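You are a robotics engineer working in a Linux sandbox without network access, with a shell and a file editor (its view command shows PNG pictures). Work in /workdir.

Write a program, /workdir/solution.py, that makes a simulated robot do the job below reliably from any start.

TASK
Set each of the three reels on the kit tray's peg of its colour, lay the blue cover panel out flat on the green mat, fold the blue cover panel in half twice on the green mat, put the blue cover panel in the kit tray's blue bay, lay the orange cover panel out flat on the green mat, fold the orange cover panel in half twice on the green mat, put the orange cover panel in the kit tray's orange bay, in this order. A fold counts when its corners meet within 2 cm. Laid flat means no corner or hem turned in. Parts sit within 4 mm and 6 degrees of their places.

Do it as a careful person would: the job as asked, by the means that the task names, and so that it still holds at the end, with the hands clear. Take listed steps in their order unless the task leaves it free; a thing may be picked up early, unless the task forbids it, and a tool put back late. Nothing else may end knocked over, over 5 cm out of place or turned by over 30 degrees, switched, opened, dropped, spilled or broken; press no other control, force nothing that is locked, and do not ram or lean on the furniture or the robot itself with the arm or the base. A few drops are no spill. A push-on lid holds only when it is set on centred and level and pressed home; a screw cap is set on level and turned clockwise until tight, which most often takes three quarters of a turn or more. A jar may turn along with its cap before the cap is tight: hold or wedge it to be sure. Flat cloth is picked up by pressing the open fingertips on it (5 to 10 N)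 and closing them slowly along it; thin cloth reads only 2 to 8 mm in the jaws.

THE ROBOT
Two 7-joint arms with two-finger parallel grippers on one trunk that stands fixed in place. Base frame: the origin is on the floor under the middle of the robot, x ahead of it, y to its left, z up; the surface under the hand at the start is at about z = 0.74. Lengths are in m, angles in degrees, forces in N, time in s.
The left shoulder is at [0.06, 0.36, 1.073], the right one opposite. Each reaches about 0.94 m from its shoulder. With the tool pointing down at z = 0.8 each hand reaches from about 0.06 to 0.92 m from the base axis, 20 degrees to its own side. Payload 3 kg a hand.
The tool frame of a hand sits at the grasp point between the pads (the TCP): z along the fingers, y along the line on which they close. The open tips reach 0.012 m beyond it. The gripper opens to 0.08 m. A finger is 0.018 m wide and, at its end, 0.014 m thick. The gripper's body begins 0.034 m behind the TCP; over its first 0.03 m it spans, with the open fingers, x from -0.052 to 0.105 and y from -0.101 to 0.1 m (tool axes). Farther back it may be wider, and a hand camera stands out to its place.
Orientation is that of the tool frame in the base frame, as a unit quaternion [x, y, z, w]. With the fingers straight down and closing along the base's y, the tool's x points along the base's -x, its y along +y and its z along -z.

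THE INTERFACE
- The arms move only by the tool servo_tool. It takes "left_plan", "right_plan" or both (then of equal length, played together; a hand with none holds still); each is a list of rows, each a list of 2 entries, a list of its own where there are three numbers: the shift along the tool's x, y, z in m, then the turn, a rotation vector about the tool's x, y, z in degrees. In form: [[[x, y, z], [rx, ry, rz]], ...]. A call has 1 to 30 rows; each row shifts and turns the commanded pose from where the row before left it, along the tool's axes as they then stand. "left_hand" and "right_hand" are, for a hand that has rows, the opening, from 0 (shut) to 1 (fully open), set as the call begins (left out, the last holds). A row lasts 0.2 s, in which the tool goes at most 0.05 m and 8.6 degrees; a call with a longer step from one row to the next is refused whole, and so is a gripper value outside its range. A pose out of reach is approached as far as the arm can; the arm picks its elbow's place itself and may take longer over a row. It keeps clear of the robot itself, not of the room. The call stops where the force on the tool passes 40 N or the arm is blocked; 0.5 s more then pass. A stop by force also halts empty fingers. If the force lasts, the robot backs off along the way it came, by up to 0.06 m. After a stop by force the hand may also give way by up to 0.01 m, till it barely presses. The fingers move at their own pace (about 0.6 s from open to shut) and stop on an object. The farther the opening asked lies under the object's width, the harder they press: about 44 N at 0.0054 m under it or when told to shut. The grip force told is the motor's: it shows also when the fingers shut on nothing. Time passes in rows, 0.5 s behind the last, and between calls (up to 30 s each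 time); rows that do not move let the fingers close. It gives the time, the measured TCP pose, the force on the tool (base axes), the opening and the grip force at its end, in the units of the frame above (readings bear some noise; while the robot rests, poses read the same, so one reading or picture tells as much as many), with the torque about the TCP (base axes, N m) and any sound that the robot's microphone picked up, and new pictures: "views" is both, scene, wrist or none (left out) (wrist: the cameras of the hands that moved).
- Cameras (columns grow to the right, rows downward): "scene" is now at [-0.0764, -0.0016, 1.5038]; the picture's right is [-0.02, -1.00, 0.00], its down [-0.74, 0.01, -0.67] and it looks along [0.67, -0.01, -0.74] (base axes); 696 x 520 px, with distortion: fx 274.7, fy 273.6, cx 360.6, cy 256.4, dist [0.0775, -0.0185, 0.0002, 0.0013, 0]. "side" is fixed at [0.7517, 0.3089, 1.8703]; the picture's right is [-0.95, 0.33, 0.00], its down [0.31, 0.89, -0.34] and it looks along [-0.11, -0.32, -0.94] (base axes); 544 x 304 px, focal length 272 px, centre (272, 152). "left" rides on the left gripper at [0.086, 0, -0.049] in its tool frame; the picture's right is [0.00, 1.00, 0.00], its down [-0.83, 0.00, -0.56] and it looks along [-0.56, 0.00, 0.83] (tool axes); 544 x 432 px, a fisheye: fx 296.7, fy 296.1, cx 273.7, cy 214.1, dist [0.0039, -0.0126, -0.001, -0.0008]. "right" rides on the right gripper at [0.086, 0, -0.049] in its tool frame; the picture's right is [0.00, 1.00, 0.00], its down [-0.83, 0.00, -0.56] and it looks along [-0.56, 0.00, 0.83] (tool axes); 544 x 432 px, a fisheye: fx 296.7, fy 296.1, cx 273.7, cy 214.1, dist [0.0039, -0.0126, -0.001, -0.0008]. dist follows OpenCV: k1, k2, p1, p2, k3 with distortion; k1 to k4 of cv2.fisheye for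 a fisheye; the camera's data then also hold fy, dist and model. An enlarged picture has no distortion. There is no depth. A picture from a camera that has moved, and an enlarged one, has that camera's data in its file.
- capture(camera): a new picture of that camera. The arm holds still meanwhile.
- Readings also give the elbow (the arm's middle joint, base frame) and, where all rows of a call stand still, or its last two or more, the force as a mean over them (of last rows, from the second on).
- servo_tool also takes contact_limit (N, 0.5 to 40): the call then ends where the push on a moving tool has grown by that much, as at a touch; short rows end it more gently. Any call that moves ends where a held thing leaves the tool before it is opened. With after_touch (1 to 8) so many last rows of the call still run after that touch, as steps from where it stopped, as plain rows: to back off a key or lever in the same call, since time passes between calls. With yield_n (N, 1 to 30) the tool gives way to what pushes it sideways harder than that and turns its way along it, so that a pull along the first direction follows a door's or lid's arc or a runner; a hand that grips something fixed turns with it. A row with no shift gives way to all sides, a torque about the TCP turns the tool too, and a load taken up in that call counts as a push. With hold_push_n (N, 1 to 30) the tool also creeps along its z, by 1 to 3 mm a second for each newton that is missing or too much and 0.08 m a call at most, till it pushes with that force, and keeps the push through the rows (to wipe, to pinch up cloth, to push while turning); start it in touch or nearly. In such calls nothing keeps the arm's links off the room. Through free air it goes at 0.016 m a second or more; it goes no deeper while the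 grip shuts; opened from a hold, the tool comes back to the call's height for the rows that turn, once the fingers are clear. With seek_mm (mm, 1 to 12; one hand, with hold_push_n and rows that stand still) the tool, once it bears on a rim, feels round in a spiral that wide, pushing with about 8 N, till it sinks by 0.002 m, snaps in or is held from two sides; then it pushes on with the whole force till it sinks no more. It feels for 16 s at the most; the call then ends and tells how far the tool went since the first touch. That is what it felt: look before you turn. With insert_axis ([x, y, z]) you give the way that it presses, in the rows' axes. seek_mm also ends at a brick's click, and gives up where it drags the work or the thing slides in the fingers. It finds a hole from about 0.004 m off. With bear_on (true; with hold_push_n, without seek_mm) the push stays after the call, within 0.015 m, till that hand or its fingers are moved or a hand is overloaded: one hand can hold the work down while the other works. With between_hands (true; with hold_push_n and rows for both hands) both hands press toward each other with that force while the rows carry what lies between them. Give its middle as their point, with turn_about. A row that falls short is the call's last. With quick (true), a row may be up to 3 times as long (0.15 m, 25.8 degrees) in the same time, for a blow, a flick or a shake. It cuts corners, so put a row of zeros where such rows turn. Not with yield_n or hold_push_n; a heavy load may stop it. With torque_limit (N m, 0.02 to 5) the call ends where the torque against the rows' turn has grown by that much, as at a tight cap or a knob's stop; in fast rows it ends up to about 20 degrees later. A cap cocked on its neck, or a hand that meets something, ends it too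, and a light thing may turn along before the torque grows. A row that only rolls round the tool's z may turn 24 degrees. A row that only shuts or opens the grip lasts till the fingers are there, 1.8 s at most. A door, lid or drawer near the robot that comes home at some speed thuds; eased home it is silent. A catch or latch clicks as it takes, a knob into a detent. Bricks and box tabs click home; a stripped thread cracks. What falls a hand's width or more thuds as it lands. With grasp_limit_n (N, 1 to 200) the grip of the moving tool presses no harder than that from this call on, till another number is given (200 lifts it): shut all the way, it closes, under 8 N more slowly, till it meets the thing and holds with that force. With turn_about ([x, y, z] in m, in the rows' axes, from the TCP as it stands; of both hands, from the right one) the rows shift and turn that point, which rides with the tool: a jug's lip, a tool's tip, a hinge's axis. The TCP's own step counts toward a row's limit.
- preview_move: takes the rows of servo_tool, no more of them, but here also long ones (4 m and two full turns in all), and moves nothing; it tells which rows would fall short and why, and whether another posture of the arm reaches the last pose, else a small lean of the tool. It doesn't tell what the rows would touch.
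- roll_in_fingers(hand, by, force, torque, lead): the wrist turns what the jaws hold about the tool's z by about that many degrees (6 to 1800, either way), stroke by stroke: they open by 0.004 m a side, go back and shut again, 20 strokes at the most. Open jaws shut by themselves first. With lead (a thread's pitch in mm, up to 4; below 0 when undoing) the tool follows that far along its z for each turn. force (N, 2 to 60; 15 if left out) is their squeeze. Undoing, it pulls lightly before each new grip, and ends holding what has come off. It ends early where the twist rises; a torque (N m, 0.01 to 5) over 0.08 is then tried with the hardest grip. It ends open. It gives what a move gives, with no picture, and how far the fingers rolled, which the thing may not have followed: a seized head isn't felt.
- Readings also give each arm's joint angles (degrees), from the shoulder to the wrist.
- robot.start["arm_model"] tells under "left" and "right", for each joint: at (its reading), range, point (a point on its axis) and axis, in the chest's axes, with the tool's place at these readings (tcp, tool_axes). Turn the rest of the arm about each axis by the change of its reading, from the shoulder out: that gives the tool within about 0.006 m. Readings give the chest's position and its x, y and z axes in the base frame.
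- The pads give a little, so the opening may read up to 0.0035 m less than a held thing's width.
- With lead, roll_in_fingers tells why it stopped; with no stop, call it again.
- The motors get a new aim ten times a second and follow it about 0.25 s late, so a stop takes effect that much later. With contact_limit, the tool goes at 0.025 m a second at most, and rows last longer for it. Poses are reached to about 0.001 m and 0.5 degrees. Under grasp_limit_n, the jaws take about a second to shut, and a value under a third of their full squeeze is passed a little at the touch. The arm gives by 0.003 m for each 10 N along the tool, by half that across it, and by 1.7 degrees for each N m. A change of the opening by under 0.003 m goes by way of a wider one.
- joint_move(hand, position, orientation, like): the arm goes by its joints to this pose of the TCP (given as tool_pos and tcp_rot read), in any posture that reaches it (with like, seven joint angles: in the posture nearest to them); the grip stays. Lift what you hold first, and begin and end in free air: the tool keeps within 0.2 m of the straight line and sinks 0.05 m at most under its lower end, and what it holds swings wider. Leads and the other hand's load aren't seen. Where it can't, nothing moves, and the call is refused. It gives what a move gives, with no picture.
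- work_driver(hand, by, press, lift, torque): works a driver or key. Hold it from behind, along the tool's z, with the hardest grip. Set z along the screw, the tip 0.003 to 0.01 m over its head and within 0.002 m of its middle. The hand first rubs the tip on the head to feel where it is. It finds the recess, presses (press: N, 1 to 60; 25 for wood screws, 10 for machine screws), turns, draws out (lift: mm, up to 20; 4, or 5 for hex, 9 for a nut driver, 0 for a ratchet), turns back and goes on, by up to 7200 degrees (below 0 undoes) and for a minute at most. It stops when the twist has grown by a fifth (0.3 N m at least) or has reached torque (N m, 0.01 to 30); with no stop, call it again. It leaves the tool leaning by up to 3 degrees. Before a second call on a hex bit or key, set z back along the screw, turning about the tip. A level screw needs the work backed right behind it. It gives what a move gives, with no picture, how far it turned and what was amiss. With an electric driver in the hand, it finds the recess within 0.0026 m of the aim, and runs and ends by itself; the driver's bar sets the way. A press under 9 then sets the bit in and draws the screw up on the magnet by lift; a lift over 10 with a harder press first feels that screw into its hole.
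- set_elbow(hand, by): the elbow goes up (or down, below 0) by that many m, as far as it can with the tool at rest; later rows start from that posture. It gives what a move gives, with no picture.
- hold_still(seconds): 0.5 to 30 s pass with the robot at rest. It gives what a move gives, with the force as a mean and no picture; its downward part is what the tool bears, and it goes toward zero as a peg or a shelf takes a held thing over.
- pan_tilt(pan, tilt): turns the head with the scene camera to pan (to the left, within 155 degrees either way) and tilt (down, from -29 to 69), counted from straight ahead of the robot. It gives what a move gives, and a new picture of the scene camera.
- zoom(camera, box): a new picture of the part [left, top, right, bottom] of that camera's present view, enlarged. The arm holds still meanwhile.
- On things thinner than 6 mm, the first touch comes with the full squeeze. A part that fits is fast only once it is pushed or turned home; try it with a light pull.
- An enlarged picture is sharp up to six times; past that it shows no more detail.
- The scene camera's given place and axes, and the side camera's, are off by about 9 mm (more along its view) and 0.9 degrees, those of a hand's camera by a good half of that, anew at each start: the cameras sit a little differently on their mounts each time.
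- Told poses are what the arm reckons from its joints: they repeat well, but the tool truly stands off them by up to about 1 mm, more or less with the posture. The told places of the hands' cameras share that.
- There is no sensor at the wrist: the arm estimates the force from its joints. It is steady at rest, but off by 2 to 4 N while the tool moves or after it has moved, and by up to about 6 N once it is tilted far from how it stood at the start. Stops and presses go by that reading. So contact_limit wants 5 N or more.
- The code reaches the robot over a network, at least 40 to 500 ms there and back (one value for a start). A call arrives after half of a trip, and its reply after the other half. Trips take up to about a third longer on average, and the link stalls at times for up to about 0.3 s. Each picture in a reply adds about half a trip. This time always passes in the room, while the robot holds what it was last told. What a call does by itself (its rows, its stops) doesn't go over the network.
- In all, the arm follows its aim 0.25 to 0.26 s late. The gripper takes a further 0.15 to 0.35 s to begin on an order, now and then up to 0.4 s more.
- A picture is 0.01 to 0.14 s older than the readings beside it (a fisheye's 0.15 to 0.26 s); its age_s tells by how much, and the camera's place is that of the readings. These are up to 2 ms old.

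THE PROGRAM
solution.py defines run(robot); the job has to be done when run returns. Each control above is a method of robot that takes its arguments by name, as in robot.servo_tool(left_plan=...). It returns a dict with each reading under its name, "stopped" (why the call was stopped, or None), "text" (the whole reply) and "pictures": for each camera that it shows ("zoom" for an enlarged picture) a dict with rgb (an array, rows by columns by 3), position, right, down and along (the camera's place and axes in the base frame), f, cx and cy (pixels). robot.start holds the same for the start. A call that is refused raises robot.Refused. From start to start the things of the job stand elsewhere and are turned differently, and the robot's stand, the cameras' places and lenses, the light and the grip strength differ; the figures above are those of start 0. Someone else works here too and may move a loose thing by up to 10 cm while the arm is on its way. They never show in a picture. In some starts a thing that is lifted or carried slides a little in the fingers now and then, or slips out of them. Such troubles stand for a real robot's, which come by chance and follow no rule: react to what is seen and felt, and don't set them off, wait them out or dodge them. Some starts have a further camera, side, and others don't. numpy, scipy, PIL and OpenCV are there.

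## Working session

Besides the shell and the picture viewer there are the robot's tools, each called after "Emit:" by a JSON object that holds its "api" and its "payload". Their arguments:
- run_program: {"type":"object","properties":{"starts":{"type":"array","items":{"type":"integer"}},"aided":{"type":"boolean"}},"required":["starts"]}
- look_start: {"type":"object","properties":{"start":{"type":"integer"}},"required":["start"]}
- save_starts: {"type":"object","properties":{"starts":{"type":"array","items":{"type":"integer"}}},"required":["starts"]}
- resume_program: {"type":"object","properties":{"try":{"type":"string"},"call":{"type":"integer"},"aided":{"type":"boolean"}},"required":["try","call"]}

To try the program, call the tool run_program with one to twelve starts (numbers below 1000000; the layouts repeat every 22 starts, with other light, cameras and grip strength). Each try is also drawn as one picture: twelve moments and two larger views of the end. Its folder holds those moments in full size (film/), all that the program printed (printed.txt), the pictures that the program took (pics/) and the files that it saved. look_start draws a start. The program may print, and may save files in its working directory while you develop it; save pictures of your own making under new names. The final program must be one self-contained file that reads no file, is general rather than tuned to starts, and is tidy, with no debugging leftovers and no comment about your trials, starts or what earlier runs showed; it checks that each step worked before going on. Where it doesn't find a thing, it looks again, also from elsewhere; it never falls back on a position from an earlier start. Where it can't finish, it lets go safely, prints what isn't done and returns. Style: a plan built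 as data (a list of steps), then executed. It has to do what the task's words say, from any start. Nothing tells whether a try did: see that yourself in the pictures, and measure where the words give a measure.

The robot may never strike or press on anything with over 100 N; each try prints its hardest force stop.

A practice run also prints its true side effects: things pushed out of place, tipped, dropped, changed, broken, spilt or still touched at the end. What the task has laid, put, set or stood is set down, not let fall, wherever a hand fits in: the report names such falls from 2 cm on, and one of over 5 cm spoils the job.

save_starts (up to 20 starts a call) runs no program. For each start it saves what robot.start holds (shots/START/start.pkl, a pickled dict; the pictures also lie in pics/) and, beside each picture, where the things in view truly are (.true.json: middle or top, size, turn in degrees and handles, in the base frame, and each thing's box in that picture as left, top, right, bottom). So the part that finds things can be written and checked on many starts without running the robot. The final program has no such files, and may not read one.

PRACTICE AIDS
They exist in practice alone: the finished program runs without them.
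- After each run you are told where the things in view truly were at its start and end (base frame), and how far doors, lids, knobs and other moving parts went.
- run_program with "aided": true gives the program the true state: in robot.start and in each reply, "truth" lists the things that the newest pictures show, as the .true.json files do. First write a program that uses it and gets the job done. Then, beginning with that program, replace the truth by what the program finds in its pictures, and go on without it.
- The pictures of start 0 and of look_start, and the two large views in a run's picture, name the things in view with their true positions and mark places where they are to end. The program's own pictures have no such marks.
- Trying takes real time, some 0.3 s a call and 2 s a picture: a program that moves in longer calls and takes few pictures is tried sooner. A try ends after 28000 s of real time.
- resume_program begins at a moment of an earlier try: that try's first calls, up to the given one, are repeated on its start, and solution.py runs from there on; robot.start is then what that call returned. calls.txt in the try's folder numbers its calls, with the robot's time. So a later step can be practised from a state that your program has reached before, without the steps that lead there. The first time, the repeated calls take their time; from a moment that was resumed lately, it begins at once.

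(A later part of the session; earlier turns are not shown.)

Emit:
{"api": "run_program", "payload": {"starts": [300,301,302,303,304,305,306,307,308,309], "aided": false}}

```text
start 300: the program ran to its end; ended at 561 s after 305 calls; force stops 1, the hardest at 40 N; side effects: none; picture: runs/089_start300/film.png
truly, at the start (base frame, m): kit tray middle [0.602, -0.393, 0.775], turned 93.0 degrees; orange thread reel middle [0.777, -0.067, 0.765], turned -29.0 degrees; blue thread reel middle [0.713, -0.091, 0.765], turned 73.0 degrees; elastic reel middle [0.508, -0.112, 0.759], turned -9.0 degrees; blue cover panel middle [0.42, 0.364, 0.74], its own corners [[0.278, 0.543, 0.733], [0.278, 0.202, 0.725], [0.555, 0.191, 0.744], [0.558, 0.532, 0.742]], 100% lying open; green mat top [0.49, 0.015, 0.742], turned -90.0 degrees; kit tray's blue bay top [0.717, -0.387, 0.744], turned 93.0 degrees; orange cover panel middle [0.695, 0.357, 0.741], its own corners [[0.871, 0.211, 0.74], [0.806, 0.545, 0.74], [0.528, 0.499, 0.743], [0.593, 0.166, 0.742]], 100% lying open; kit tray's orange bay top [0.487, -0.398, 0.744], turned 93.0 degrees
truly, at the end (base frame, m): kit tray middle [0.588, -0.458, 0.775], turned -86.0 degrees; orange thread reel middle [0.594, -0.537, 0.791], turned 147.0 degrees; blue thread reel middle [0.583, -0.381, 0.791], turned -65.0 degrees; elastic reel middle [0.589, -0.459, 0.783], turned 176.0 degrees; blue cover panel middle [0.48, -0.463, 0.751], its own corners [[0.41, -0.542, 0.744], [0.417, -0.544, 0.746], [0.413, -0.532, 0.744], [0.407, -0.527, 0.745]], 26% lying open; green mat top [0.49, 0.015, 0.742], turned -90.0 degrees; kit tray's blue bay top [0.473, -0.467, 0.744], turned -86.0 degrees; orange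 cover panel middle [0.338, 0.088, 0.757], its own corners [[0.365, 0.074, 0.795], [0.395, 0.085, 0.763], [0.415, 0.074, 0.764], [0.418, 0.072, 0.742]], 19% lying open; kit tray's orange bay top [0.703, -0.45, 0.744], turned -86.0 degrees
fold the orange panel in half: the fingers did not get hold of the cloth
put the orange panel in its bay: a move was stopped in row 7 (right hand): the force on the tool passed its limit at 40 N (the readings are from after the stop); the commanded pose is now the measured one
put the orange panel in its bay: the orange panel is not folded well
put the orange panel in its bay: the orange panel is not folded well
put the orange panel in its bay: the orange panel is not folded well
put the orange panel in its bay: the orange panel is not folded well
put the orange panel in its bay: the orange panel is not folded well
Not done: put the orange panel in its bay; see the orange panel lie folded in its bay; put the tray back

start 301: the program ran to its end; ended at 570 s after 304 calls; force stops 1, the hardest at 40 N; side effects: none; picture: runs/089_start301/film.png
truly, at the start (base frame, m): kit tray middle [0.496, -0.183, 0.777], turned -173.0 degrees; orange thread reel middle [0.796, 0.03, 0.765], turned -173.0 degrees; blue thread reel middle [0.691, -0.184, 0.765], turned 1.0 degrees; elastic reel middle [0.761, -0.151, 0.757], turned 135.0 degrees; blue cover panel middle [0.415, 0.367, 0.739], its own corners [[0.269, 0.511, 0.688], [0.305, 0.177, 0.74], [0.583, 0.226, 0.74], [0.514, 0.56, 0.741]], 100% lying open; green mat top [0.49, 0.015, 0.742], turned -90.0 degrees; kit tray's blue bay top [0.481, -0.069, 0.747], turned -173.0 degrees; orange cover panel middle [0.656, 0.342, 0.741], its own corners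 [[0.824, 0.187, 0.74], [0.777, 0.524, 0.74], [0.497, 0.493, 0.742], [0.544, 0.156, 0.742]], 100% lying open; kit tray's orange bay top [0.511, -0.298, 0.745], turned -173.0 degrees
truly, at the end (base frame, m): kit tray middle [0.534, -0.349, 0.775], turned -93.0 degrees; orange thread reel middle [0.53, -0.427, 0.791], turned -99.0 degrees; blue thread reel middle [0.539, -0.271, 0.791], turned -84.0 degrees; elastic reel middle [0.534, -0.349, 0.783], turned -139.0 degrees; blue cover panel middle [0.419, -0.341, 0.751], its own corners [[0.342, -0.411, 0.745], [0.353, -0.411, 0.749], [0.346, -0.41, 0.744], [0.346, -0.408, 0.745]], 26% lying open; green mat top [0.49, 0.015, 0.742], turned -90.0 degrees; kit tray's blue bay top [0.419, -0.343, 0.744], turned -93.0 degrees; orange cover panel middle [0.474, 0.017, 0.744], its own corners [[0.638, -0.126, 0.742], [0.599, 0.183, 0.742], [0.318, 0.155, 0.743], [0.357, -0.148, 0.742]], 94% lying open; kit tray's orange bay top [0.65, -0.355, 0.744], turned -93.0 degrees
truly, parts that move: top grey cabinet drawer slides from 0 (shut) to 315 (open) mm: 0 at the start, 0 to 0 on the way, 0 at the end
set reel 1 of 3 on its peg: a move was stopped in row 10 (right hand): the held thing left the tool; the commanded pose is now the measured one
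fold the orange panel in half: the fingers did not get hold of the cloth
fold the orange panel in half: the orange panel does not lie open
fold the orange panel in half: the orange panel does not lie open
fold the orange panel in half: the orange panel does not lie open
fold the orange panel in half: the orange panel does not lie open
fold the orange panel in half: the orange panel does not lie open
Not done: fold the orange panel in half; fold the orange panel in half again; have the orange bay within reach; put the orange panel in its bay; see the orange panel lie folded in its bay; put the tray back

start 302: the program ran to its end; ended at 670 s after 344 calls; force stops 2, the hardest at 40 N; side effects: none; picture: runs/089_start302/film.png
truly, at the start (base frame, m): kit tray middle [0.586, -0.357, 0.775], turned -98.0 degrees; orange thread reel middle [0.76, -0.068, 0.765], turned 114.0 degrees; blue thread reel middle [0.618, -0.146, 0.767], turned -35.0 degrees; elastic reel middle [0.561, 0.019, 0.759], turned -138.0 degrees; blue cover panel middle [0.42, 0.382, 0.74], its own corners [[0.272, 0.552, 0.722], [0.284, 0.211, 0.736], [0.565, 0.217, 0.74], [0.548, 0.558, 0.741]], 100% lying open; green mat top [0.49, 0.015, 0.742], turned -90.0 degrees; kit tray's blue bay top [0.472, -0.34, 0.744], turned -98.0 degrees; orange cover panel middle [0.637, 0.272, 0.741], its own corners [[0.771, 0.086, 0.74], [0.792, 0.427, 0.74], [0.511, 0.452, 0.742], [0.491, 0.112, 0.742]], 100% lying open; kit tray's orange bay top [0.7, -0.374, 0.744], turned -98.0 degrees
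truly, at the end (base frame, m): kit tray middle [0.58, -0.354, 0.775], turned -95.0 degrees; orange thread reel middle [0.573, -0.432, 0.791], turned 118.0 degrees; blue thread reel middle [0.587, -0.277, 0.791], turned -31.0 degrees; elastic reel middle [0.58, -0.355, 0.783], turned -134.0 degrees; blue cover panel middle [0.466, -0.346, 0.751], its own corners [[0.388, -0.411, 0.748], [0.399, -0.414, 0.749], [0.383, -0.407, 0.744], [0.386, -0.406, 0.747]], 26% lying open; green mat top [0.49, 0.015, 0.742], turned -90.0 degrees; kit tray's blue bay top [0.465, -0.343, 0.744], turned -95.0 degrees; orange cover panel middle [0.704, -0.372, 0.749], its own corners [[0.769, -0.305, 0.744], [0.751, -0.298, 0.754], [0.778, -0.299, 0.751], [0.749, -0.296, 0.759]], 27% lying open; kit tray's orange bay top [0.695, -0.365, 0.744], turned -95.0 degrees
truly, parts that move: top grey cabinet drawer slides from 0 (shut) to 315 (open) mm: 0 at the start, 0 to 0 on the way, 0 at the end
The job is done.

start 303: the program ran to its end; ended at 444 s after 263 calls; force stops 0; side effects: none; picture: runs/089_start303/film.png
truly, at the start (base frame, m): kit tray middle [0.625, -0.348, 0.775], turned 113.0 degrees; orange thread reel middle [0.471, -0.077, 0.767], turned -53.0 degrees; blue thread reel middle [0.546, 0.022, 0.767], turned -169.0 degrees; elastic reel middle [0.592, -0.112, 0.759], turned -14.0 degrees; blue cover panel middle [0.406, 0.358, 0.739], its own corners [[0.272, 0.517, 0.691], [0.283, 0.178, 0.731], [0.561, 0.203, 0.744], [0.521, 0.542, 0.742]], 99% lying open; green mat top [0.49, 0.015, 0.742], turned -90.0 degrees; kit tray's blue bay top [0.731, -0.304, 0.744], turned 113.0 degrees; orange cover panel middle [0.642, 0.355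, 0.741], its own corners [[0.763, 0.16, 0.74], [0.807, 0.499, 0.74], [0.529, 0.543, 0.742], [0.485, 0.205, 0.743]], 100% lying open; kit tray's orange bay top [0.518, -0.393, 0.744], turned 113.0 degrees
truly, at the end (base frame, m): kit tray middle [0.641, -0.405, 0.775], turned -65.0 degrees; orange thread reel middle [0.673, -0.477, 0.791], turned 130.0 degrees; blue thread reel middle [0.608, -0.335, 0.791], turned 13.0 degrees; elastic reel middle [0.641, -0.406, 0.783], turned 166.0 degrees; blue cover panel middle [0.539, -0.448, 0.751], its own corners [[0.5, -0.542, 0.744], [0.511, -0.54, 0.749], [0.504, -0.543, 0.744], [0.501, -0.538, 0.745]], 25% lying open; green mat top [0.49, 0.015, 0.742], turned -90.0 degrees; kit tray's blue bay top [0.536, -0.454, 0.744], turned -65.0 degrees; orange cover panel middle [0.472, 0.016, 0.744], its own corners [[0.638, -0.124, 0.742], [0.597, 0.178, 0.742], [0.316, 0.154, 0.743], [0.358, -0.148, 0.745]], 92% lying open; kit tray's orange bay top [0.746, -0.357, 0.744], turned -65.0 degrees
set reel 1 of 3 on its peg: the jaws missed the orange reel
lay the orange panel out flat on the mat: the fingers did not get hold of the cloth
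fold the orange panel in half: the fingers did not get hold of the cloth
fold the orange panel in half: the orange panel does not lie open
fold the orange panel in half: the orange panel does not lie open
fold the orange panel in half: the orange panel does not lie open
fold the orange panel in half: the orange panel does not lie open
fold the orange panel in half: the orange panel does not lie open
Not done: fold the orange panel in half; fold the orange panel in half again; have the orange bay within reach; put the orange panel in its bay; see the orange panel lie folded in its bay; put the tray back

start 304: the program ran to its end; ended at 448 s after 263 calls; force stops 0; side effects: none; picture: runs/089_start304/film.png
truly, at the start (base frame, m): kit tray middle [0.573, -0.461, 0.775], turned 93.0 degrees; orange thread reel middle [0.721, -0.237, 0.765], turned -95.0 degrees; blue thread reel middle [0.789, -0.08, 0.765], turned 156.0 degrees; elastic reel middle [0.707, -0.064, 0.757], turned -94.0 degrees; blue cover panel middle [0.401, 0.231, 0.738], its own corners [[0.272, 0.398, 0.693], [0.281, 0.058, 0.713], [0.547, 0.068, 0.742], [0.524, 0.409, 0.741]], 98% lying open; green mat top [0.49, -0.085, 0.742], turned -90.0 degrees; kit tray's blue bay top [0.688, -0.454, 0.744], turned 93.0 degrees; orange cover panel middle [0.664, 0.266, 0.741], its own corners [[0.789, 0.074, 0.74], [0.827, 0.413, 0.74], [0.548, 0.452, 0.741], [0.51, 0.113, 0.743]], 100% lying open; kit tray's orange bay top [0.458, -0.467, 0.744], turned 93.0 degrees
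truly, at the end (base frame, m): kit tray middle [0.563, -0.502, 0.775], turned -96.0 degrees; orange thread reel middle [0.556, -0.579, 0.791], turned 69.0 degrees; blue thread reel middle [0.571, -0.424, 0.791], turned -35.0 degrees; elastic reel middle [0.563, -0.502, 0.783], turned 176.0 degrees; blue cover panel middle [0.449, -0.49, 0.749], its own corners [[0.374, -0.562, 0.747], [0.389, -0.564, 0.747], [0.375, -0.556, 0.744], [0.37, -0.557, 0.748]], 27% lying open; green mat top [0.49, -0.085, 0.742], turned -90.0 degrees; kit tray's blue bay top [0.448, -0.49, 0.744], turned -96.0 degrees; orange cover panel middle [0.467, -0.086, 0.744], its own corners [[0.635, -0.226, 0.742], [0.589, 0.078, 0.742], [0.308, 0.051, 0.741], [0.355, -0.252, 0.749]], 93% lying open; kit tray's orange bay top [0.678, -0.513, 0.744], turned -96.0 degrees
lay the orange panel out flat on the mat: the fingers did not get hold of the cloth
fold the orange panel in half: the fingers did not get hold of the cloth
fold the orange panel in half: the orange panel does not lie open
fold the orange panel in half: the orange panel does not lie open
fold the orange panel in half: the orange panel does not lie open
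fold the orange panel in half: the orange panel does not lie open
fold the orange panel in half: the orange panel does not lie open
Not done: fold the orange panel in half; fold the orange panel in half again; have the orange bay within reach; put the orange panel in its bay; see the orange panel lie folded in its bay; put the tray back

start 305: the program ran to its end; ended at 682 s after 394 calls; force stops 0; side effects: none; picture: runs/089_start305/film.png
truly, at the start (base frame, m): kit tray middle [0.617, -0.355, 0.776], turned 16.0 degrees; orange thread reel middle [0.778, -0.089, 0.765], turned 7.0 degrees; blue thread reel middle [0.846, -0.058, 0.765], turned 23.0 degrees; elastic reel middle [0.588, -0.005, 0.759], turned 12.0 degrees; blue cover panel middle [0.473, 0.31, 0.74], its own corners [[0.321, 0.467, 0.709], [0.349, 0.13, 0.738], [0.629, 0.156, 0.743], [0.587, 0.495, 0.74]], 100% lying open; green mat top [0.54, -0.035, 0.742], turned -90.0 degrees; kit tray's blue bay top [0.648, -0.466, 0.745], turned 16.0 degrees; orange cover panel middle [0.703, 0.349, 0.741], its own corners [[0.872, 0.194, 0.74], [0.823, 0.532, 0.74], [0.543, 0.499, 0.742], [0.592, 0.162, 0.743]], 100% lying open; kit tray's orange bay top [0.586, -0.244, 0.746], turned 16.0 degrees
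truly, at the end (base frame, m): kit tray middle [0.596, -0.414, 0.775], turned -74.0 degrees; orange thread reel middle [0.617, -0.488, 0.791], turned -89.0 degrees; blue thread reel middle [0.575, -0.339, 0.791], turned -59.0 degrees; elastic reel middle [0.596, -0.414, 0.783], turned -81.0 degrees; blue cover panel middle [0.493, -0.437, 0.752], its own corners [[0.433, -0.512, 0.755], [0.447, -0.519, 0.75], [0.46, -0.526, 0.745], [0.441, -0.524, 0.751]], 26% lying open; green mat top [0.54, -0.035, 0.742], turned -90.0 degrees; kit tray's blue bay top [0.484, -0.445, 0.744], turned -74.0 degrees; orange cover panel middle [0.52, -0.037, 0.744], its own corners [[0.681, -0.186, 0.742], [0.65, 0.122, 0.742], [0.368, 0.106, 0.743], [0.399, -0.201, 0.742]], 94% lying open; kit tray's orange bay top [0.707, -0.383, 0.744], turned -74.0 degrees
truly, parts that move: top grey cabinet drawer slides from 0 (shut) to 315 (open) mm: 0 at the start, 0 to 0 on the way, 0 at the end; second grey cabinet drawer slides from 0 (shut) to 315 (open) mm: 0 at the start, 0 to 0 on the way, 0 at the end
set reel 3 of 3 on its peg: the jaws missed the blue reel
lay the orange panel out flat on the mat: the fingers did not get hold of the cloth
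lay the orange panel out flat on the mat: the fingers did not get hold of the cloth
fold the orange panel in half: the fingers did not get hold of the cloth
fold the orange panel in half: the orange panel does not lie open
fold the orange panel in half: the orange panel does not lie open
fold the orange panel in half: the orange panel does not lie open
fold the orange panel in half: the orange panel does not lie open
fold the orange panel in half: the orange panel does not lie open
Not done: fold the orange panel in half; fold the orange panel in half again; have the orange bay within reach; put the orange panel in its bay; see the orange panel lie folded in its bay; put the tray back

start 306: the program ran to its end; ended at 571 s after 273 calls; force stops 0; side effects: none; picture: runs/089_start306/film.png
truly, at the start (base frame, m): kit tray middle [0.696, -0.395, 0.775], turned 117.0 degrees; orange thread reel middle [0.836, -0.127, 0.765], turned 139.0 degrees; blue thread reel middle [0.882, 0.098, 0.765], turned 132.0 degrees; elastic reel middle [0.647, -0.013, 0.759], turned -49.0 degrees; blue cover panel middle [0.505, 0.322, 0.739], its own corners [[0.377, 0.501, 0.711], [0.387, 0.162, 0.699], [0.638, 0.148, 0.742], [0.643, 0.489, 0.742]], 99% lying open; green mat top [0.59, 0.015, 0.742], turned -90.0 degrees; kit tray's blue bay top [0.799, -0.343, 0.744], turned 117.0 degrees; orange cover panel middle [0.8, 0.329, 0.741], its own corners [[0.999, 0.216, 0.74], [0.878, 0.534, 0.74], [0.612, 0.441, 0.742], [0.733, 0.122, 0.742]], 100% lying open; kit tray's orange bay top [0.593, -0.447, 0.744], turned 117.0 degrees
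truly, at the end (base frame, m): kit tray middle [0.632, -0.345, 0.775], turned -74.0 degrees; orange thread reel middle [0.653, -0.42, 0.791], turned -45.0 degrees; blue thread reel middle [0.61, -0.271, 0.791], turned -61.0 degrees; elastic reel middle [0.631, -0.346, 0.783], turned 118.0 degrees; blue cover panel middle [0.54, -0.37, 0.751], its own corners [[0.504, -0.46, 0.758], [0.513, -0.457, 0.755], [0.502, -0.466, 0.747], [0.484, -0.456, 0.762]], 26% lying open; green mat top [0.59, 0.015, 0.742], turned -90.0 degrees; kit tray's blue bay top [0.521, -0.377, 0.744], turned -74.0 degrees; orange cover panel middle [0.571, 0.016, 0.745], its own corners [[0.737, -0.124, 0.742], [0.697, 0.176, 0.742], [0.415, 0.157, 0.743], [0.456, -0.147, 0.742]], 92% lying open; kit tray's orange bay top [0.743, -0.313, 0.744], turned -74.0 degrees
fold the blue panel in half: the fingers did not get hold of the cloth
fold the orange panel in half: the fingers did not get hold of the cloth
fold the orange panel in half: the orange panel does not lie open
fold the orange panel in half: the orange panel does not lie open
fold the orange panel in half: the orange panel does not lie open
fold the orange panel in half: the orange panel does not lie open
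fold the orange panel in half: the orange panel does not lie open
Not done: fold the orange panel in half; fold the orange panel in half again; have the orange bay within reach; put the orange panel in its bay; see the orange panel lie folded in its bay; put the tray back

start 307: the program ran to its end; ended at 684 s after 385 calls; force stops 0; side effects: none; picture: runs/089_start307/film.png
truly, at the start (base frame, m): kit tray middle [0.654, -0.374, 0.775], turned -97.0 degrees; orange thread reel middle [0.479, -0.041, 0.767], turned -141.0 degrees; blue thread reel middle [0.444, -0.156, 0.767], turned -84.0 degrees; elastic reel middle [0.747, -0.009, 0.757], turned 157.0 degrees; blue cover panel middle [0.412, 0.35, 0.739], its own corners [[0.269, 0.497, 0.688], [0.299, 0.163, 0.738], [0.577, 0.206, 0.743], [0.514, 0.542, 0.741]], 100% lying open; green mat top [0.49, 0.015, 0.742], turned -90.0 degrees; kit tray's blue bay top [0.539, -0.359, 0.744], turned -97.0 degrees; orange cover panel middle [0.685, 0.273, 0.741], its own corners [[0.757, 0.055, 0.74], [0.88, 0.374, 0.74], [0.62, 0.482, 0.741], [0.497, 0.165, 0.742]], 100% lying open; kit tray's orange bay top [0.768, -0.388, 0.744], turned -97.0 degrees
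truly, at the end (base frame, m): kit tray middle [0.656, -0.378, 0.775], turned -97.0 degrees; orange thread reel middle [0.646, -0.454, 0.791], turned -141.0 degrees; blue thread reel middle [0.666, -0.3, 0.791], turned -88.0 degrees; elastic reel middle [0.656, -0.377, 0.783], turned 156.0 degrees; blue cover panel middle [0.547, -0.367, 0.751], its own corners [[0.461, -0.429, 0.752], [0.475, -0.434, 0.758], [0.47, -0.424, 0.744], [0.476, -0.421, 0.745]], 26% lying open; green mat top [0.49, 0.015, 0.742], turned -90.0 degrees; kit tray's blue bay top [0.541, -0.364, 0.744], turned -97.0 degrees; orange cover panel middle [0.766, -0.399, 0.748], its own corners [[0.833, -0.348, 0.748], [0.831, -0.334, 0.755], [0.84, -0.328, 0.744], [0.814, -0.318, 0.758]], 29% lying open; kit tray's orange bay top [0.77, -0.392, 0.744], turned -97.0 degrees
truly, parts that move: top grey cabinet drawer slides from 0 (shut) to 315 (open) mm: 0 at the start, 0 to 0 on the way, 0 at the end; second grey cabinet drawer slides from 0 (shut) to 315 (open) mm: 0 at the start, 0 to 0 on the way, 0 at the end
The job is done.

start 308: the program ran to its end; ended at 651 s after 353 calls; force stops 0; side effects: none; picture: runs/089_start308/film.png
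truly, at the start (base frame, m): kit tray middle [0.657, -0.388, 0.775], turned 120.0 degrees; orange thread reel middle [0.601, -0.056, 0.767], turned 143.0 degrees; blue thread reel middle [0.888, -0.082, 0.765], turned -56.0 degrees; elastic reel middle [0.875, 0.017, 0.757], turned 139.0 degrees; blue cover panel middle [0.517, 0.331, 0.74], its own corners [[0.384, 0.518, 0.737], [0.377, 0.177, 0.711], [0.642, 0.151, 0.742], [0.664, 0.491, 0.741]], 100% lying open; green mat top [0.59, 0.015, 0.742], turned -90.0 degrees; kit tray's blue bay top [0.757, -0.33, 0.744], turned 120.0 degrees; orange cover panel middle [0.797, 0.333, 0.741], its own corners [[0.959, 0.171, 0.74], [0.925, 0.51, 0.74], [0.644, 0.491, 0.743], [0.678, 0.152, 0.742]], 100% lying open; kit tray's orange bay top [0.557, -0.446, 0.744], turned 120.0 degrees
truly, at the end (base frame, m): kit tray middle [0.657, -0.376, 0.775], turned 120.0 degrees; orange thread reel middle [0.619, -0.309, 0.791], turned 144.0 degrees; blue thread reel middle [0.696, -0.443, 0.791], turned -48.0 degrees; elastic reel middle [0.658, -0.376, 0.783], turned 140.0 degrees; blue cover panel middle [0.741, -0.322, 0.751], its own corners [[0.768, -0.221, 0.744], [0.755, -0.227, 0.746], [0.77, -0.232, 0.744], [0.771, -0.232, 0.745]], 26% lying open; green mat top [0.59, 0.015, 0.742], turned -90.0 degrees; kit tray's blue bay top [0.757, -0.318, 0.744], turned 120.0 degrees; orange cover panel middle [0.561, -0.433, 0.748], its own corners [[0.539, -0.517, 0.746], [0.533, -0.516, 0.744], [0.53, -0.535, 0.744], [0.547, -0.537, 0.749]], 29% lying open; kit tray's orange bay top [0.557, -0.434, 0.744], turned 120.0 degrees
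fold the orange panel in half: the fingers did not get hold of the cloth
The job is done.

start 309: the program ran to its end; ended at 846 s after 445 calls; force stops 1, the hardest at 47 N; side effects: none; picture: runs/089_start309/film.png
truly, at the start (base frame, m): kit tray middle [0.573, -0.367, 0.777], turned -100.0 degrees; orange thread reel middle [0.483, 0.009, 0.767], turned 112.0 degrees; blue thread reel middle [0.779, -0.116, 0.765], turned -84.0 degrees; elastic reel middle [0.687, -0.153, 0.757], turned 28.0 degrees; blue cover panel middle [0.36, 0.196, 0.739], its own corners [[0.226, 0.366, 0.705], [0.232, 0.026, 0.718], [0.503, 0.03, 0.742], [0.488, 0.371, 0.742]], 100% lying open; green mat top [0.44, -0.135, 0.742], turned -90.0 degrees; kit tray's blue bay top [0.459, -0.347, 0.746], turned -100.0 degrees; orange cover panel middle [0.592, 0.208, 0.741], its own corners [[0.777, 0.072, 0.74], [0.693, 0.403, 0.74], [0.418, 0.341, 0.743], [0.502, 0.011, 0.742]], 100% lying open; kit tray's orange bay top [0.687, -0.386, 0.745], turned -100.0 degrees
truly, at the end (base frame, m): kit tray middle [0.574, -0.526, 0.775], turned -114.0 degrees; orange thread reel middle [0.541, -0.596, 0.791], turned 67.0 degrees; blue thread reel middle [0.606, -0.455, 0.791], turned 175.0 degrees; elastic reel middle [0.573, -0.526, 0.783], turned 45.0 degrees; blue cover panel middle [0.475, -0.483, 0.751], its own corners [[0.378, -0.517, 0.745], [0.385, -0.521, 0.746], [0.379, -0.513, 0.744], [0.38, -0.504, 0.746]], 27% lying open; green mat top [0.44, -0.135, 0.742], turned -90.0 degrees; kit tray's blue bay top [0.468, -0.478, 0.744], turned -114.0 degrees; orange cover panel middle [0.32, -0.007, 0.745], its own corners [[0.24, 0.0, 0.739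], [0.243, -0.017, 0.734], [0.245, -0.014, 0.711], [0.228, -0.031, 0.747]], 31% lying open; kit tray's orange bay top [0.679, -0.574, 0.744], turned -114.0 degrees
set reel 1 of 3 on its peg: a move was stopped in row 8 (right hand): the held thing left the tool; the commanded pose is now the measured one
set reel 3 of 3 on its peg: a move was stopped in row 7 (right hand): the held thing left the tool; the commanded pose is now the measured one
set reel 3 of 3 on its peg: a move was stopped in row 9 (right hand): the held thing left the tool; the commanded pose is now the measured one
put the orange panel in its bay: the fingers missed a layer
put the orange panel in its bay: the fingers missed a layer
put the orange panel in its bay: the fingers missed a layer
put the orange panel in its bay: the fingers missed a layer
put the orange panel in its bay: the fingers missed a layer
put the orange panel in its bay: the fingers missed a layer
Not done: put the orange panel in its bay; see the orange panel lie folded in its bay; put the tray back
```

```bash
cd /workdir; diff -r dev/src_v13 src | cut -c1-220; ls runs/089_start301 runs/089_start301/pics | head -70 | tr '\n' ' '; tail -32 runs/089_start303/calls.txt | cut -c1-100
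```

```text
diff -r dev/src_v13/a_base.py src/a_base.py
39,40c39,41
< PEEL_SPOTS = [(0.055, 0.001), (0.063, 0.003), (0.048, 0.004)]  # to try in turn: from the corner, and in from the seen edge
< PINCH_PITCH, PINCH_INSET = {'left': 16, 'right': -8}, {'left': 0.0155, 'right': 0.0175}
---
> # Where to try that, in turn: how far from the corner, and how far in from the edge as it is seen.
> PEEL_SPOTS = [(0.055, -0.002), (0.063, -0.005), (0.09, -0.002), (0.05, 0.001), (0.11, -0.004)]
> PINCH_JAWS, PINCH_PITCH, PINCH_INSET = 0.039, {'left': 16, 'right': -8}, {'left': 0.0155, 'right': 0.0175}
44c45,46
< TUNE = dict(jaws=0.039, over=0.012, end=0.010, clamp=0.010, up=0.013, side=0.006, flap=0.015, stack=0.010)
---
> HEM_CLAMP = (0.010, 0.013)  # where a hem lifted at the table's edge is shut in: inward and upward from that edge
> HEM_GRIP = 0.015  # how far in from the table's edge the cloth then leaves the jaws
diff -r dev/src_v13/d_bench.py src/d_bench.py
25c25
<         self.stack_at = np.array([self.table[0, 0] - TUNE['stack'], np.clip(self.mat[1] + 0.07, -0.015, 0.11)])  # where the four corners are to meet
---
>         self.stack_at = np.array([self.table[0, 0] - 0.015, np.clip(self.mat[1] + 0.07, -0.015, 0.11)])  # where the four corners are to meet
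diff -r dev/src_v13/g_cloth.py src/g_cloth.py
100c100
< def pinch(bench, touches, jaws=0.055, force=8):
---
> def pinch(bench, touches, force=8):
103c103
<     press(arms, touches, jaws, force)
---
>     press(arms, touches, PINCH_JAWS, force)
189c189
<     aims = np.array([-0.002, -0.001]) - 0.001 * np.sign(recess.mean())
---
>     aims = np.array([-0.0038, -0.0045]) - 0.0023 * np.sign(recess.mean())
197,198c197,198
<     arms.travel(hands(middle, 0.856, line), jaws=TUNE['jaws'], elbows_out=True)
<     pinch(bench, hands(middle, MAT_Z + LAYER, line), TUNE['jaws'])
---
>     arms.travel(hands(middle, 0.856, line), jaws=PINCH_JAWS, elbows_out=True)
>     pinch(bench, hands(middle, MAT_Z + LAYER, line))
200c200
<     end = np.array([bench.table[0, 0] - TUNE['over'] + PINCH_INSET['left'] + half, bench.handy + PANEL[1] / 4])
---
>     end = np.array([bench.table[0, 0] - 0.012 + PINCH_INSET['left'] + half, bench.handy + PANEL[1] / 4])
243c243
<                  (-0.003, -0.002), (TUNE['clamp'] / 2 - 0.001, 0.005), (TUNE['clamp'], TUNE['up'])]
---
>                  (-0.003, -0.002), (0.004, 0.005), HEM_CLAMP]
250c250
<     shut_on(bench, holds, (TUNE['clamp'], TUNE['up'], lean), 0.08)
---
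>     shut_on(bench, holds, (*HEM_CLAMP, lean), 0.08)
286,287c286,287
<     aim = bench.stack_at
<     aslant = lambda tip, share: {hand: Hold(tip + turned((share * (grip[0] + TUNE['end']), grip[1]), SKEW), SKEW, SKEW - 90 * SIDE[hand],
---
>     aim, hem = bench.stack_at, np.interp(heading(far - near), (-7, 0), (0.008, 0.015))
>     aslant = lambda tip, share: {hand: Hold(tip + turned((share * (grip[0] + hem), grip[1]), SKEW), SKEW, SKEW - 90 * SIDE[hand],
292c292
<         arms.move({hand: [hold.pose(*np.add(spot[:2], (0.021 - grips[hand][0]) * towards(spot[3])), spot[2]) for spot in spots]
---
>         arms.move({hand: [hold.pose(*np.add(spot[:2], (0.018 - grips[hand][0]) * towards(spot[3])), spot[2]) for spot in spots]
304c304
<     lands = aslant(see_tip(bench, colour, aim) + turned((0, TUNE['side']), SKEW), 1)
---
>     lands = aslant(see_tip(bench, colour, aim) + turned((0, 0.003), SKEW), 1)
318c318
<         back = {'right': Hold(pick.edge + (TUNE['flap'], 0), 0, 90, 0, TABLE_Z)}
---
>         back = {'right': Hold(pick.edge + (HEM_GRIP, 0), 0, 90, 0, TABLE_Z)}
330c330
<     flap = bench.table[0, 0] - tip[0] + TUNE['flap']
---
>     flap = bench.table[0, 0] - tip[0] + HEM_GRIP
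runs/089_start301: calls.txt film film.png pics printed.txt solution.py  runs/089_start301/pics: 000_left.json 000_left.png 000_right.json 000_right.png 000_scene.json 000_scene.png 000_side.json 000_side.png 004_scene.json 004_scene.png 005_zoom.json 005_zoom.png 007_left.json 007_left.png 011_right.json 011_right.png 014_right.json 014_right.png 016_zoom.json 016_zoom.png 019_right.json 019_right.png 028_zoom.json 028_zoom.png 032_right.json 032_right.png 039_right.json 039_right.png 049_right.json 049_right.png 051_zoom.json 051_zoom.png 054_right.json 054_right.png 060_right.json 060_right.png 067_right.json 067_right.png 070_zoom.json 070_zoom.png 072_right.json 072_right.png 084_right.json 084_right.png 090_right.json 090_right.png 097_right.json 097_right.png 099_zoom.json 099_zoom.png 103_right.json 103_right.png 113_zoom.json 113_zoom.png 117_right.json 117_right.png 127_zoom.json 127_zoom.png 128_zoom.json 128_zoom.png 138_zoom.json 232 398.6 s joint_move
233 399.8 s servo_tool
234 400.8 s servo_tool
235 402.8 s servo_tool
236 408.7 s servo_tool
237 409.9 s servo_tool
238 411.8 s joint_move
239 411.8 s zoom
240 412.2 s zoom
241 412.3 s zoom
242 414.1 s servo_tool
243 416.9 s joint_move
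244 420.2 s joint_move
245 421.5 s servo_tool
246 422.5 s servo_tool
247 424.4 s servo_tool
248 425.8 s servo_tool
249 429.1 s servo_tool
250 430.5 s servo_tool
251 431.6 s servo_tool
252 432.5 s servo_tool
253 433.7 s servo_tool
254 434.9 s servo_tool
255 436.0 s servo_tool
256 437.2 s servo_tool
257 440.0 s joint_move
258 443.2 s joint_move
259 443.3 s zoom
260 443.5 s zoom
261 443.6 s zoom
262 443.8 s zoom
263 443.9 s zoom
```

```bash
cd /workdir && for n in 4 9 15 18 19; do echo == $n; grep -E "pinch|fold1|VARIANT" -B2 runs/086_start$n/trace.txt | grep -E "pinch|fold1|VARIANT|see |press" | cut -c1-200; done
```

```text
== 4
[0 t0 w0] >> VARIANT {}
[113 t183 w266] press l:-129,-6,15 y-179 r0.46 F9 w39.3 r:122,-3,14 y181 r0.67 F6 w38.9 j6 [62, 46]
[115 t189 w283] pinch l:-130,-7,15 y-179 r0.46 F9 w1.7 r:122,-3,14 y181 r0.67 F5 w1.7
[124 t207 w330] >> fold1 H near -7,-1 far -7,4 ang -0.6 top15
[252 t450 w1054] press l:-156,-19,15 y-177 r0.46 F8 w38.3 r:96,-3,14 y184 r0.64 F7 w38.6 j6 [63, 43]
[254 t455 w1068] pinch l:-156,-20,15 y-176 r0.46 F6 w1.7 r:96,-2,15 y184 r0.64 F6 w2.0
[263 t474 w1108] >> fold1 H near -10,6 far -10,5 ang -7.4 top16
== 9
[0 t0 w0] >> VARIANT {}
[136 t269 w389] press l:-129,-6,15 y-179 r0.46 F7 w38.4 r:122,0,15 y181 r0.67 F6 w38.4 j6 [62, 47]
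[138 t274 w405] pinch l:-130,-7,15 y-178 r0.46 F7 w1.8 r:123,0,15 y181 r0.67 F6 w1.8
[147 t297 w461] >> fold1 H near -7,-1 far -8,4 ang -0.6 top15
[282 t587 w1228] press l:-148,-4,15 y-180 r0.45 F9 w38.9 r:103,-5,15 y180 r0.65 F7 w38.6 j6 [62, 44]
[284 t593 w1245] pinch l:-149,-5,15 y-180 r0.45 F9 w1.8 r:103,-4,15 y180 r0.65 F5 w1.8
[293 t614 w1294] >> fold1 H near -9,3 far -9,6 ang -7.4 top17
== 15
[0 t0 w0] >> VARIANT {}
[184 t375 w633] press l:-130,-13,15 y-177 r0.47 F8 w38.4 r:116,-1,14 y182 r0.66 F6 w39.1 j6 [62, 46]
[186 t382 w668] pinch l:-130,-13,15 y-177 r0.47 F8 w1.7 r:117,-1,14 y182 r0.66 F6 w1.7
[195 t403 w727] >> fold1 H near -6,-1 far -6,3 ang -0.6 top16
[318 t668 w1361] press l:-147,-6,15 y-181 r0.45 F9 w38.2 r:105,-10,14 y179 r0.65 F6 w38.9 j6 [62, 44]
[320 t674 w1381] pinch l:-147,-6,15 y-181 r0.45 F8 w1.7 r:105,-9,14 y179 r0.65 F5 w1.9
[329 t696 w1435] >> fold1 H near -9,4 far -10,5 ang -6.7 top15
== 18
[0 t0 w0] >> VARIANT {}
[117 t196 w290] press l:-126,-3,15 y-180 r0.54 F6 w39.4 r:125,-2,14 y180 r0.62 F5 w39.4 j6 [46, 41]
[119 t202 w305] pinch l:-126,-3,15 y-180 r0.54 F6 w1.6 r:126,-2,14 y180 r0.62 F6 w1.9
[128 t222 w356] >> fold1 H near -7,-1 far -7,4 ang -1.2 top15
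[239 t433 w1032] press l:-152,-10,15 y-178 r0.53 F8 w38.9 r:100,-2,14 y182 r0.60 F7 w38.6 j6 [50, 40]
[241 t438 w1045] pinch l:-153,-10,15 y-178 r0.53 F5 w1.6 r:100,-2,15 y182 r0.60 F6 w1.6
[250 t459 w1085] >> fold1 H near -9,5 far -10,4 ang -7.2 top17
== 19
[0 t0 w0] >> VARIANT {}
[144 t243 w380] press l:-134,-7,16 y-177 r0.53 F9 w39.3 r:115,8,14 y183 r0.68 F7 w39.3 j6 [49, 49]
[146 t249 w402] pinch TROUBLE the fingers did not get hold of the cloth l:-134,-8,15 y-176 r0.53 F8 w1.7 r:115,9,14 y184 r0.68 F6 w0.0
[161 t274 w444] press l:-132,-9,16 y-178 r0.53 F7 w38.7 r:115,1,14 y182 r0.68 F5 w39.0 j6 [48, 49]
[163 t279 w460] pinch l:-132,-10,16 y-178 r0.53 F5 w2.0 r:116,2,14 y183 r0.68 F4 w1.8
[172 t299 w568] >> fold1 H near -6,-0 far -6,5 ang -4.4 top15
[334 t585 w1290] press l:-154,-8,15 y-178 r0.52 F9 w39.4 r:98,-0,14 y182 r0.66 F5 w39.1 j6 [51, 46]
[336 t590 w1304] pinch l:-154,-9,16 y-178 r0.52 F9 w2.0 r:98,0,14 y182 r0.66 F5 w2.0
[345 t608 w1355] >> fold1 H near -12,3 far -10,5 ang -6.8 top17
```

View /workdir/runs/089_start303/film.png

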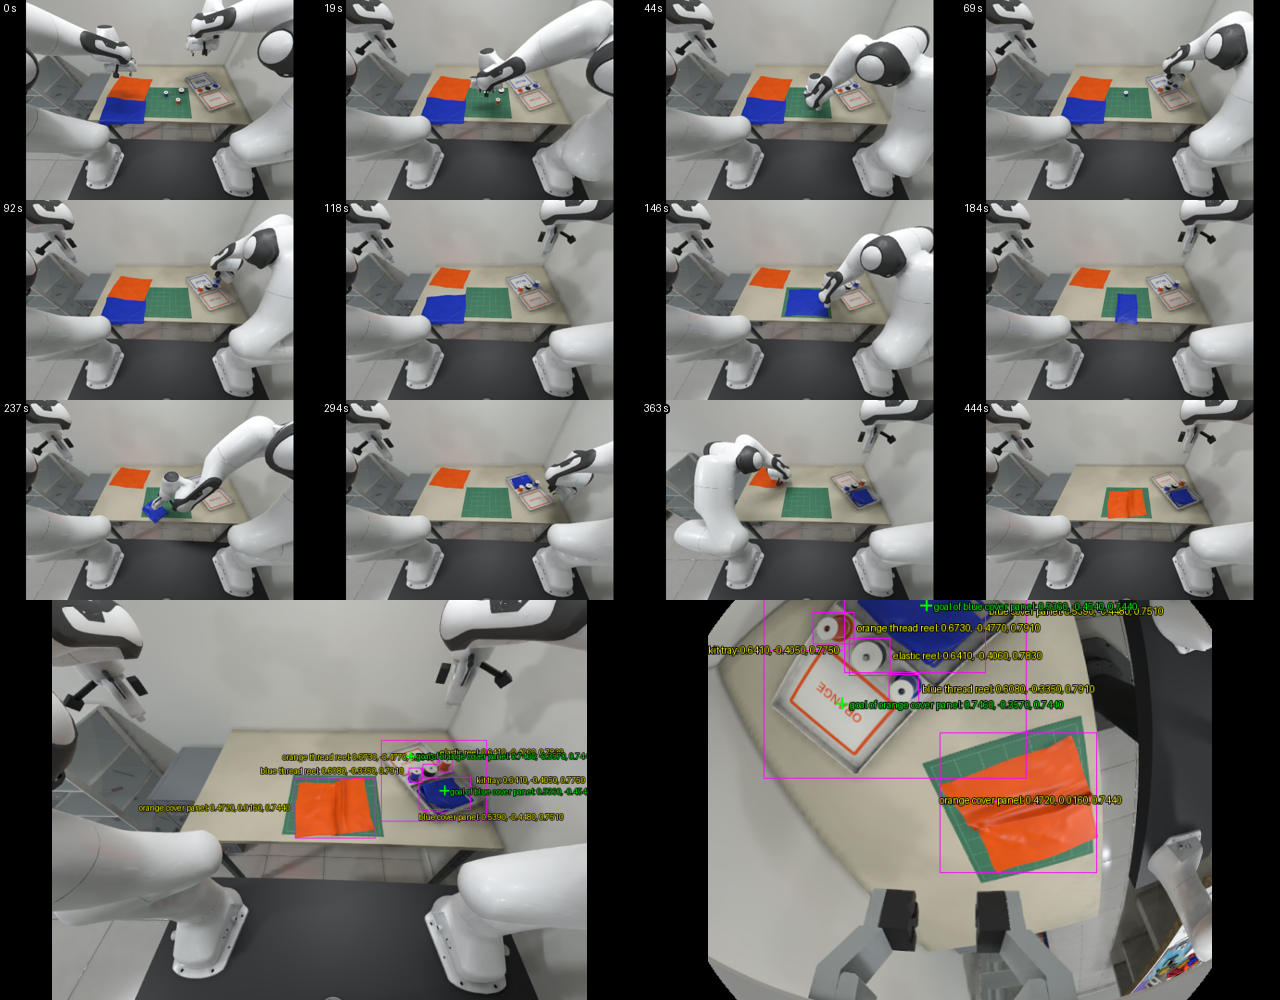

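```bash
cd /workdir && ls runs/089_start309/pics | grep png | tail -16 | tr '\n' ' '; echo; ls runs/089_start300/pics | grep png | tail -16 | tr '\n' ' '; echo; sed -n '275,305p' runs/089_start300/calls.txt | tr '\n' ';'; python3 - <<'EOF'
import glob,cv2,numpy as np
a=sorted(glob.glob('runs/089_start309/pics/*_right.png'))[-13:][:4]
b=sorted(glob.glob('runs/089_start300/pics/*_right.png'))[-8:][:4]
print(a,b)
cv2.imwrite('dev/m_a.png',np.vstack([np.hstack([cv2.resize(cv2.imread(f),(408,324)) for f in r]) for r in (a,b)]))
EOF
```

```text
393_right.png 399_zoom.png 402_right.png 412_right.png 419_zoom.png 422_right.png 432_right.png 439_zoom.png 442_right.png 452_right.png 458_zoom.png 462_right.png 472_right.png 478_zoom.png 481_right.png 492_right.png 
257_zoom.png 276_right.png 294_zoom.png 304_right.png 306_zoom.png 317_right.png 329_zoom.png 332_right.png 334_zoom.png 336_right.png 338_zoom.png 340_right.png 342_zoom.png 344_right.png 346_zoom.png 349_right.png 
275 506.0 s servo_tool;276 508.2 s set_elbow;277 514.8 s servo_tool;278 516.6 s servo_tool;279 523.1 s servo_tool;280 525.5 s servo_tool;281 526.7 s servo_tool;282 528.1 s servo_tool;283 529.4 s servo_tool;284 531.2 s joint_move;285 531.3 s zoom;286 533.0 s servo_tool;287 535.7 s joint_move;288 535.8 s capture;289 538.5 s joint_move;290 538.6 s zoom;291 541.4 s joint_move;292 541.5 s capture;293 544.2 s joint_move;294 544.3 s zoom;295 547.0 s joint_move;296 547.0 s capture;297 549.8 s joint_move;298 549.9 s zoom;299 552.7 s joint_move;300 552.8 s capture;301 555.5 s joint_move;302 555.6 s zoom;303 558.4 s joint_move;304 558.5 s capture;305 561.3 s joint_move;['runs/089_start309/pics/352_right.png', 'runs/089_start309/pics/380_right.png', 'runs/089_start309/pics/393_right.png', 'runs/089_start309/pics/402_right.png']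 ['runs/089_start300/pics/276_right.png', 'runs/089_start300/pics/304_right.png', 'runs/089_start300/pics/317_right.png', 'runs/089_start300/pics/332_right.png']
```

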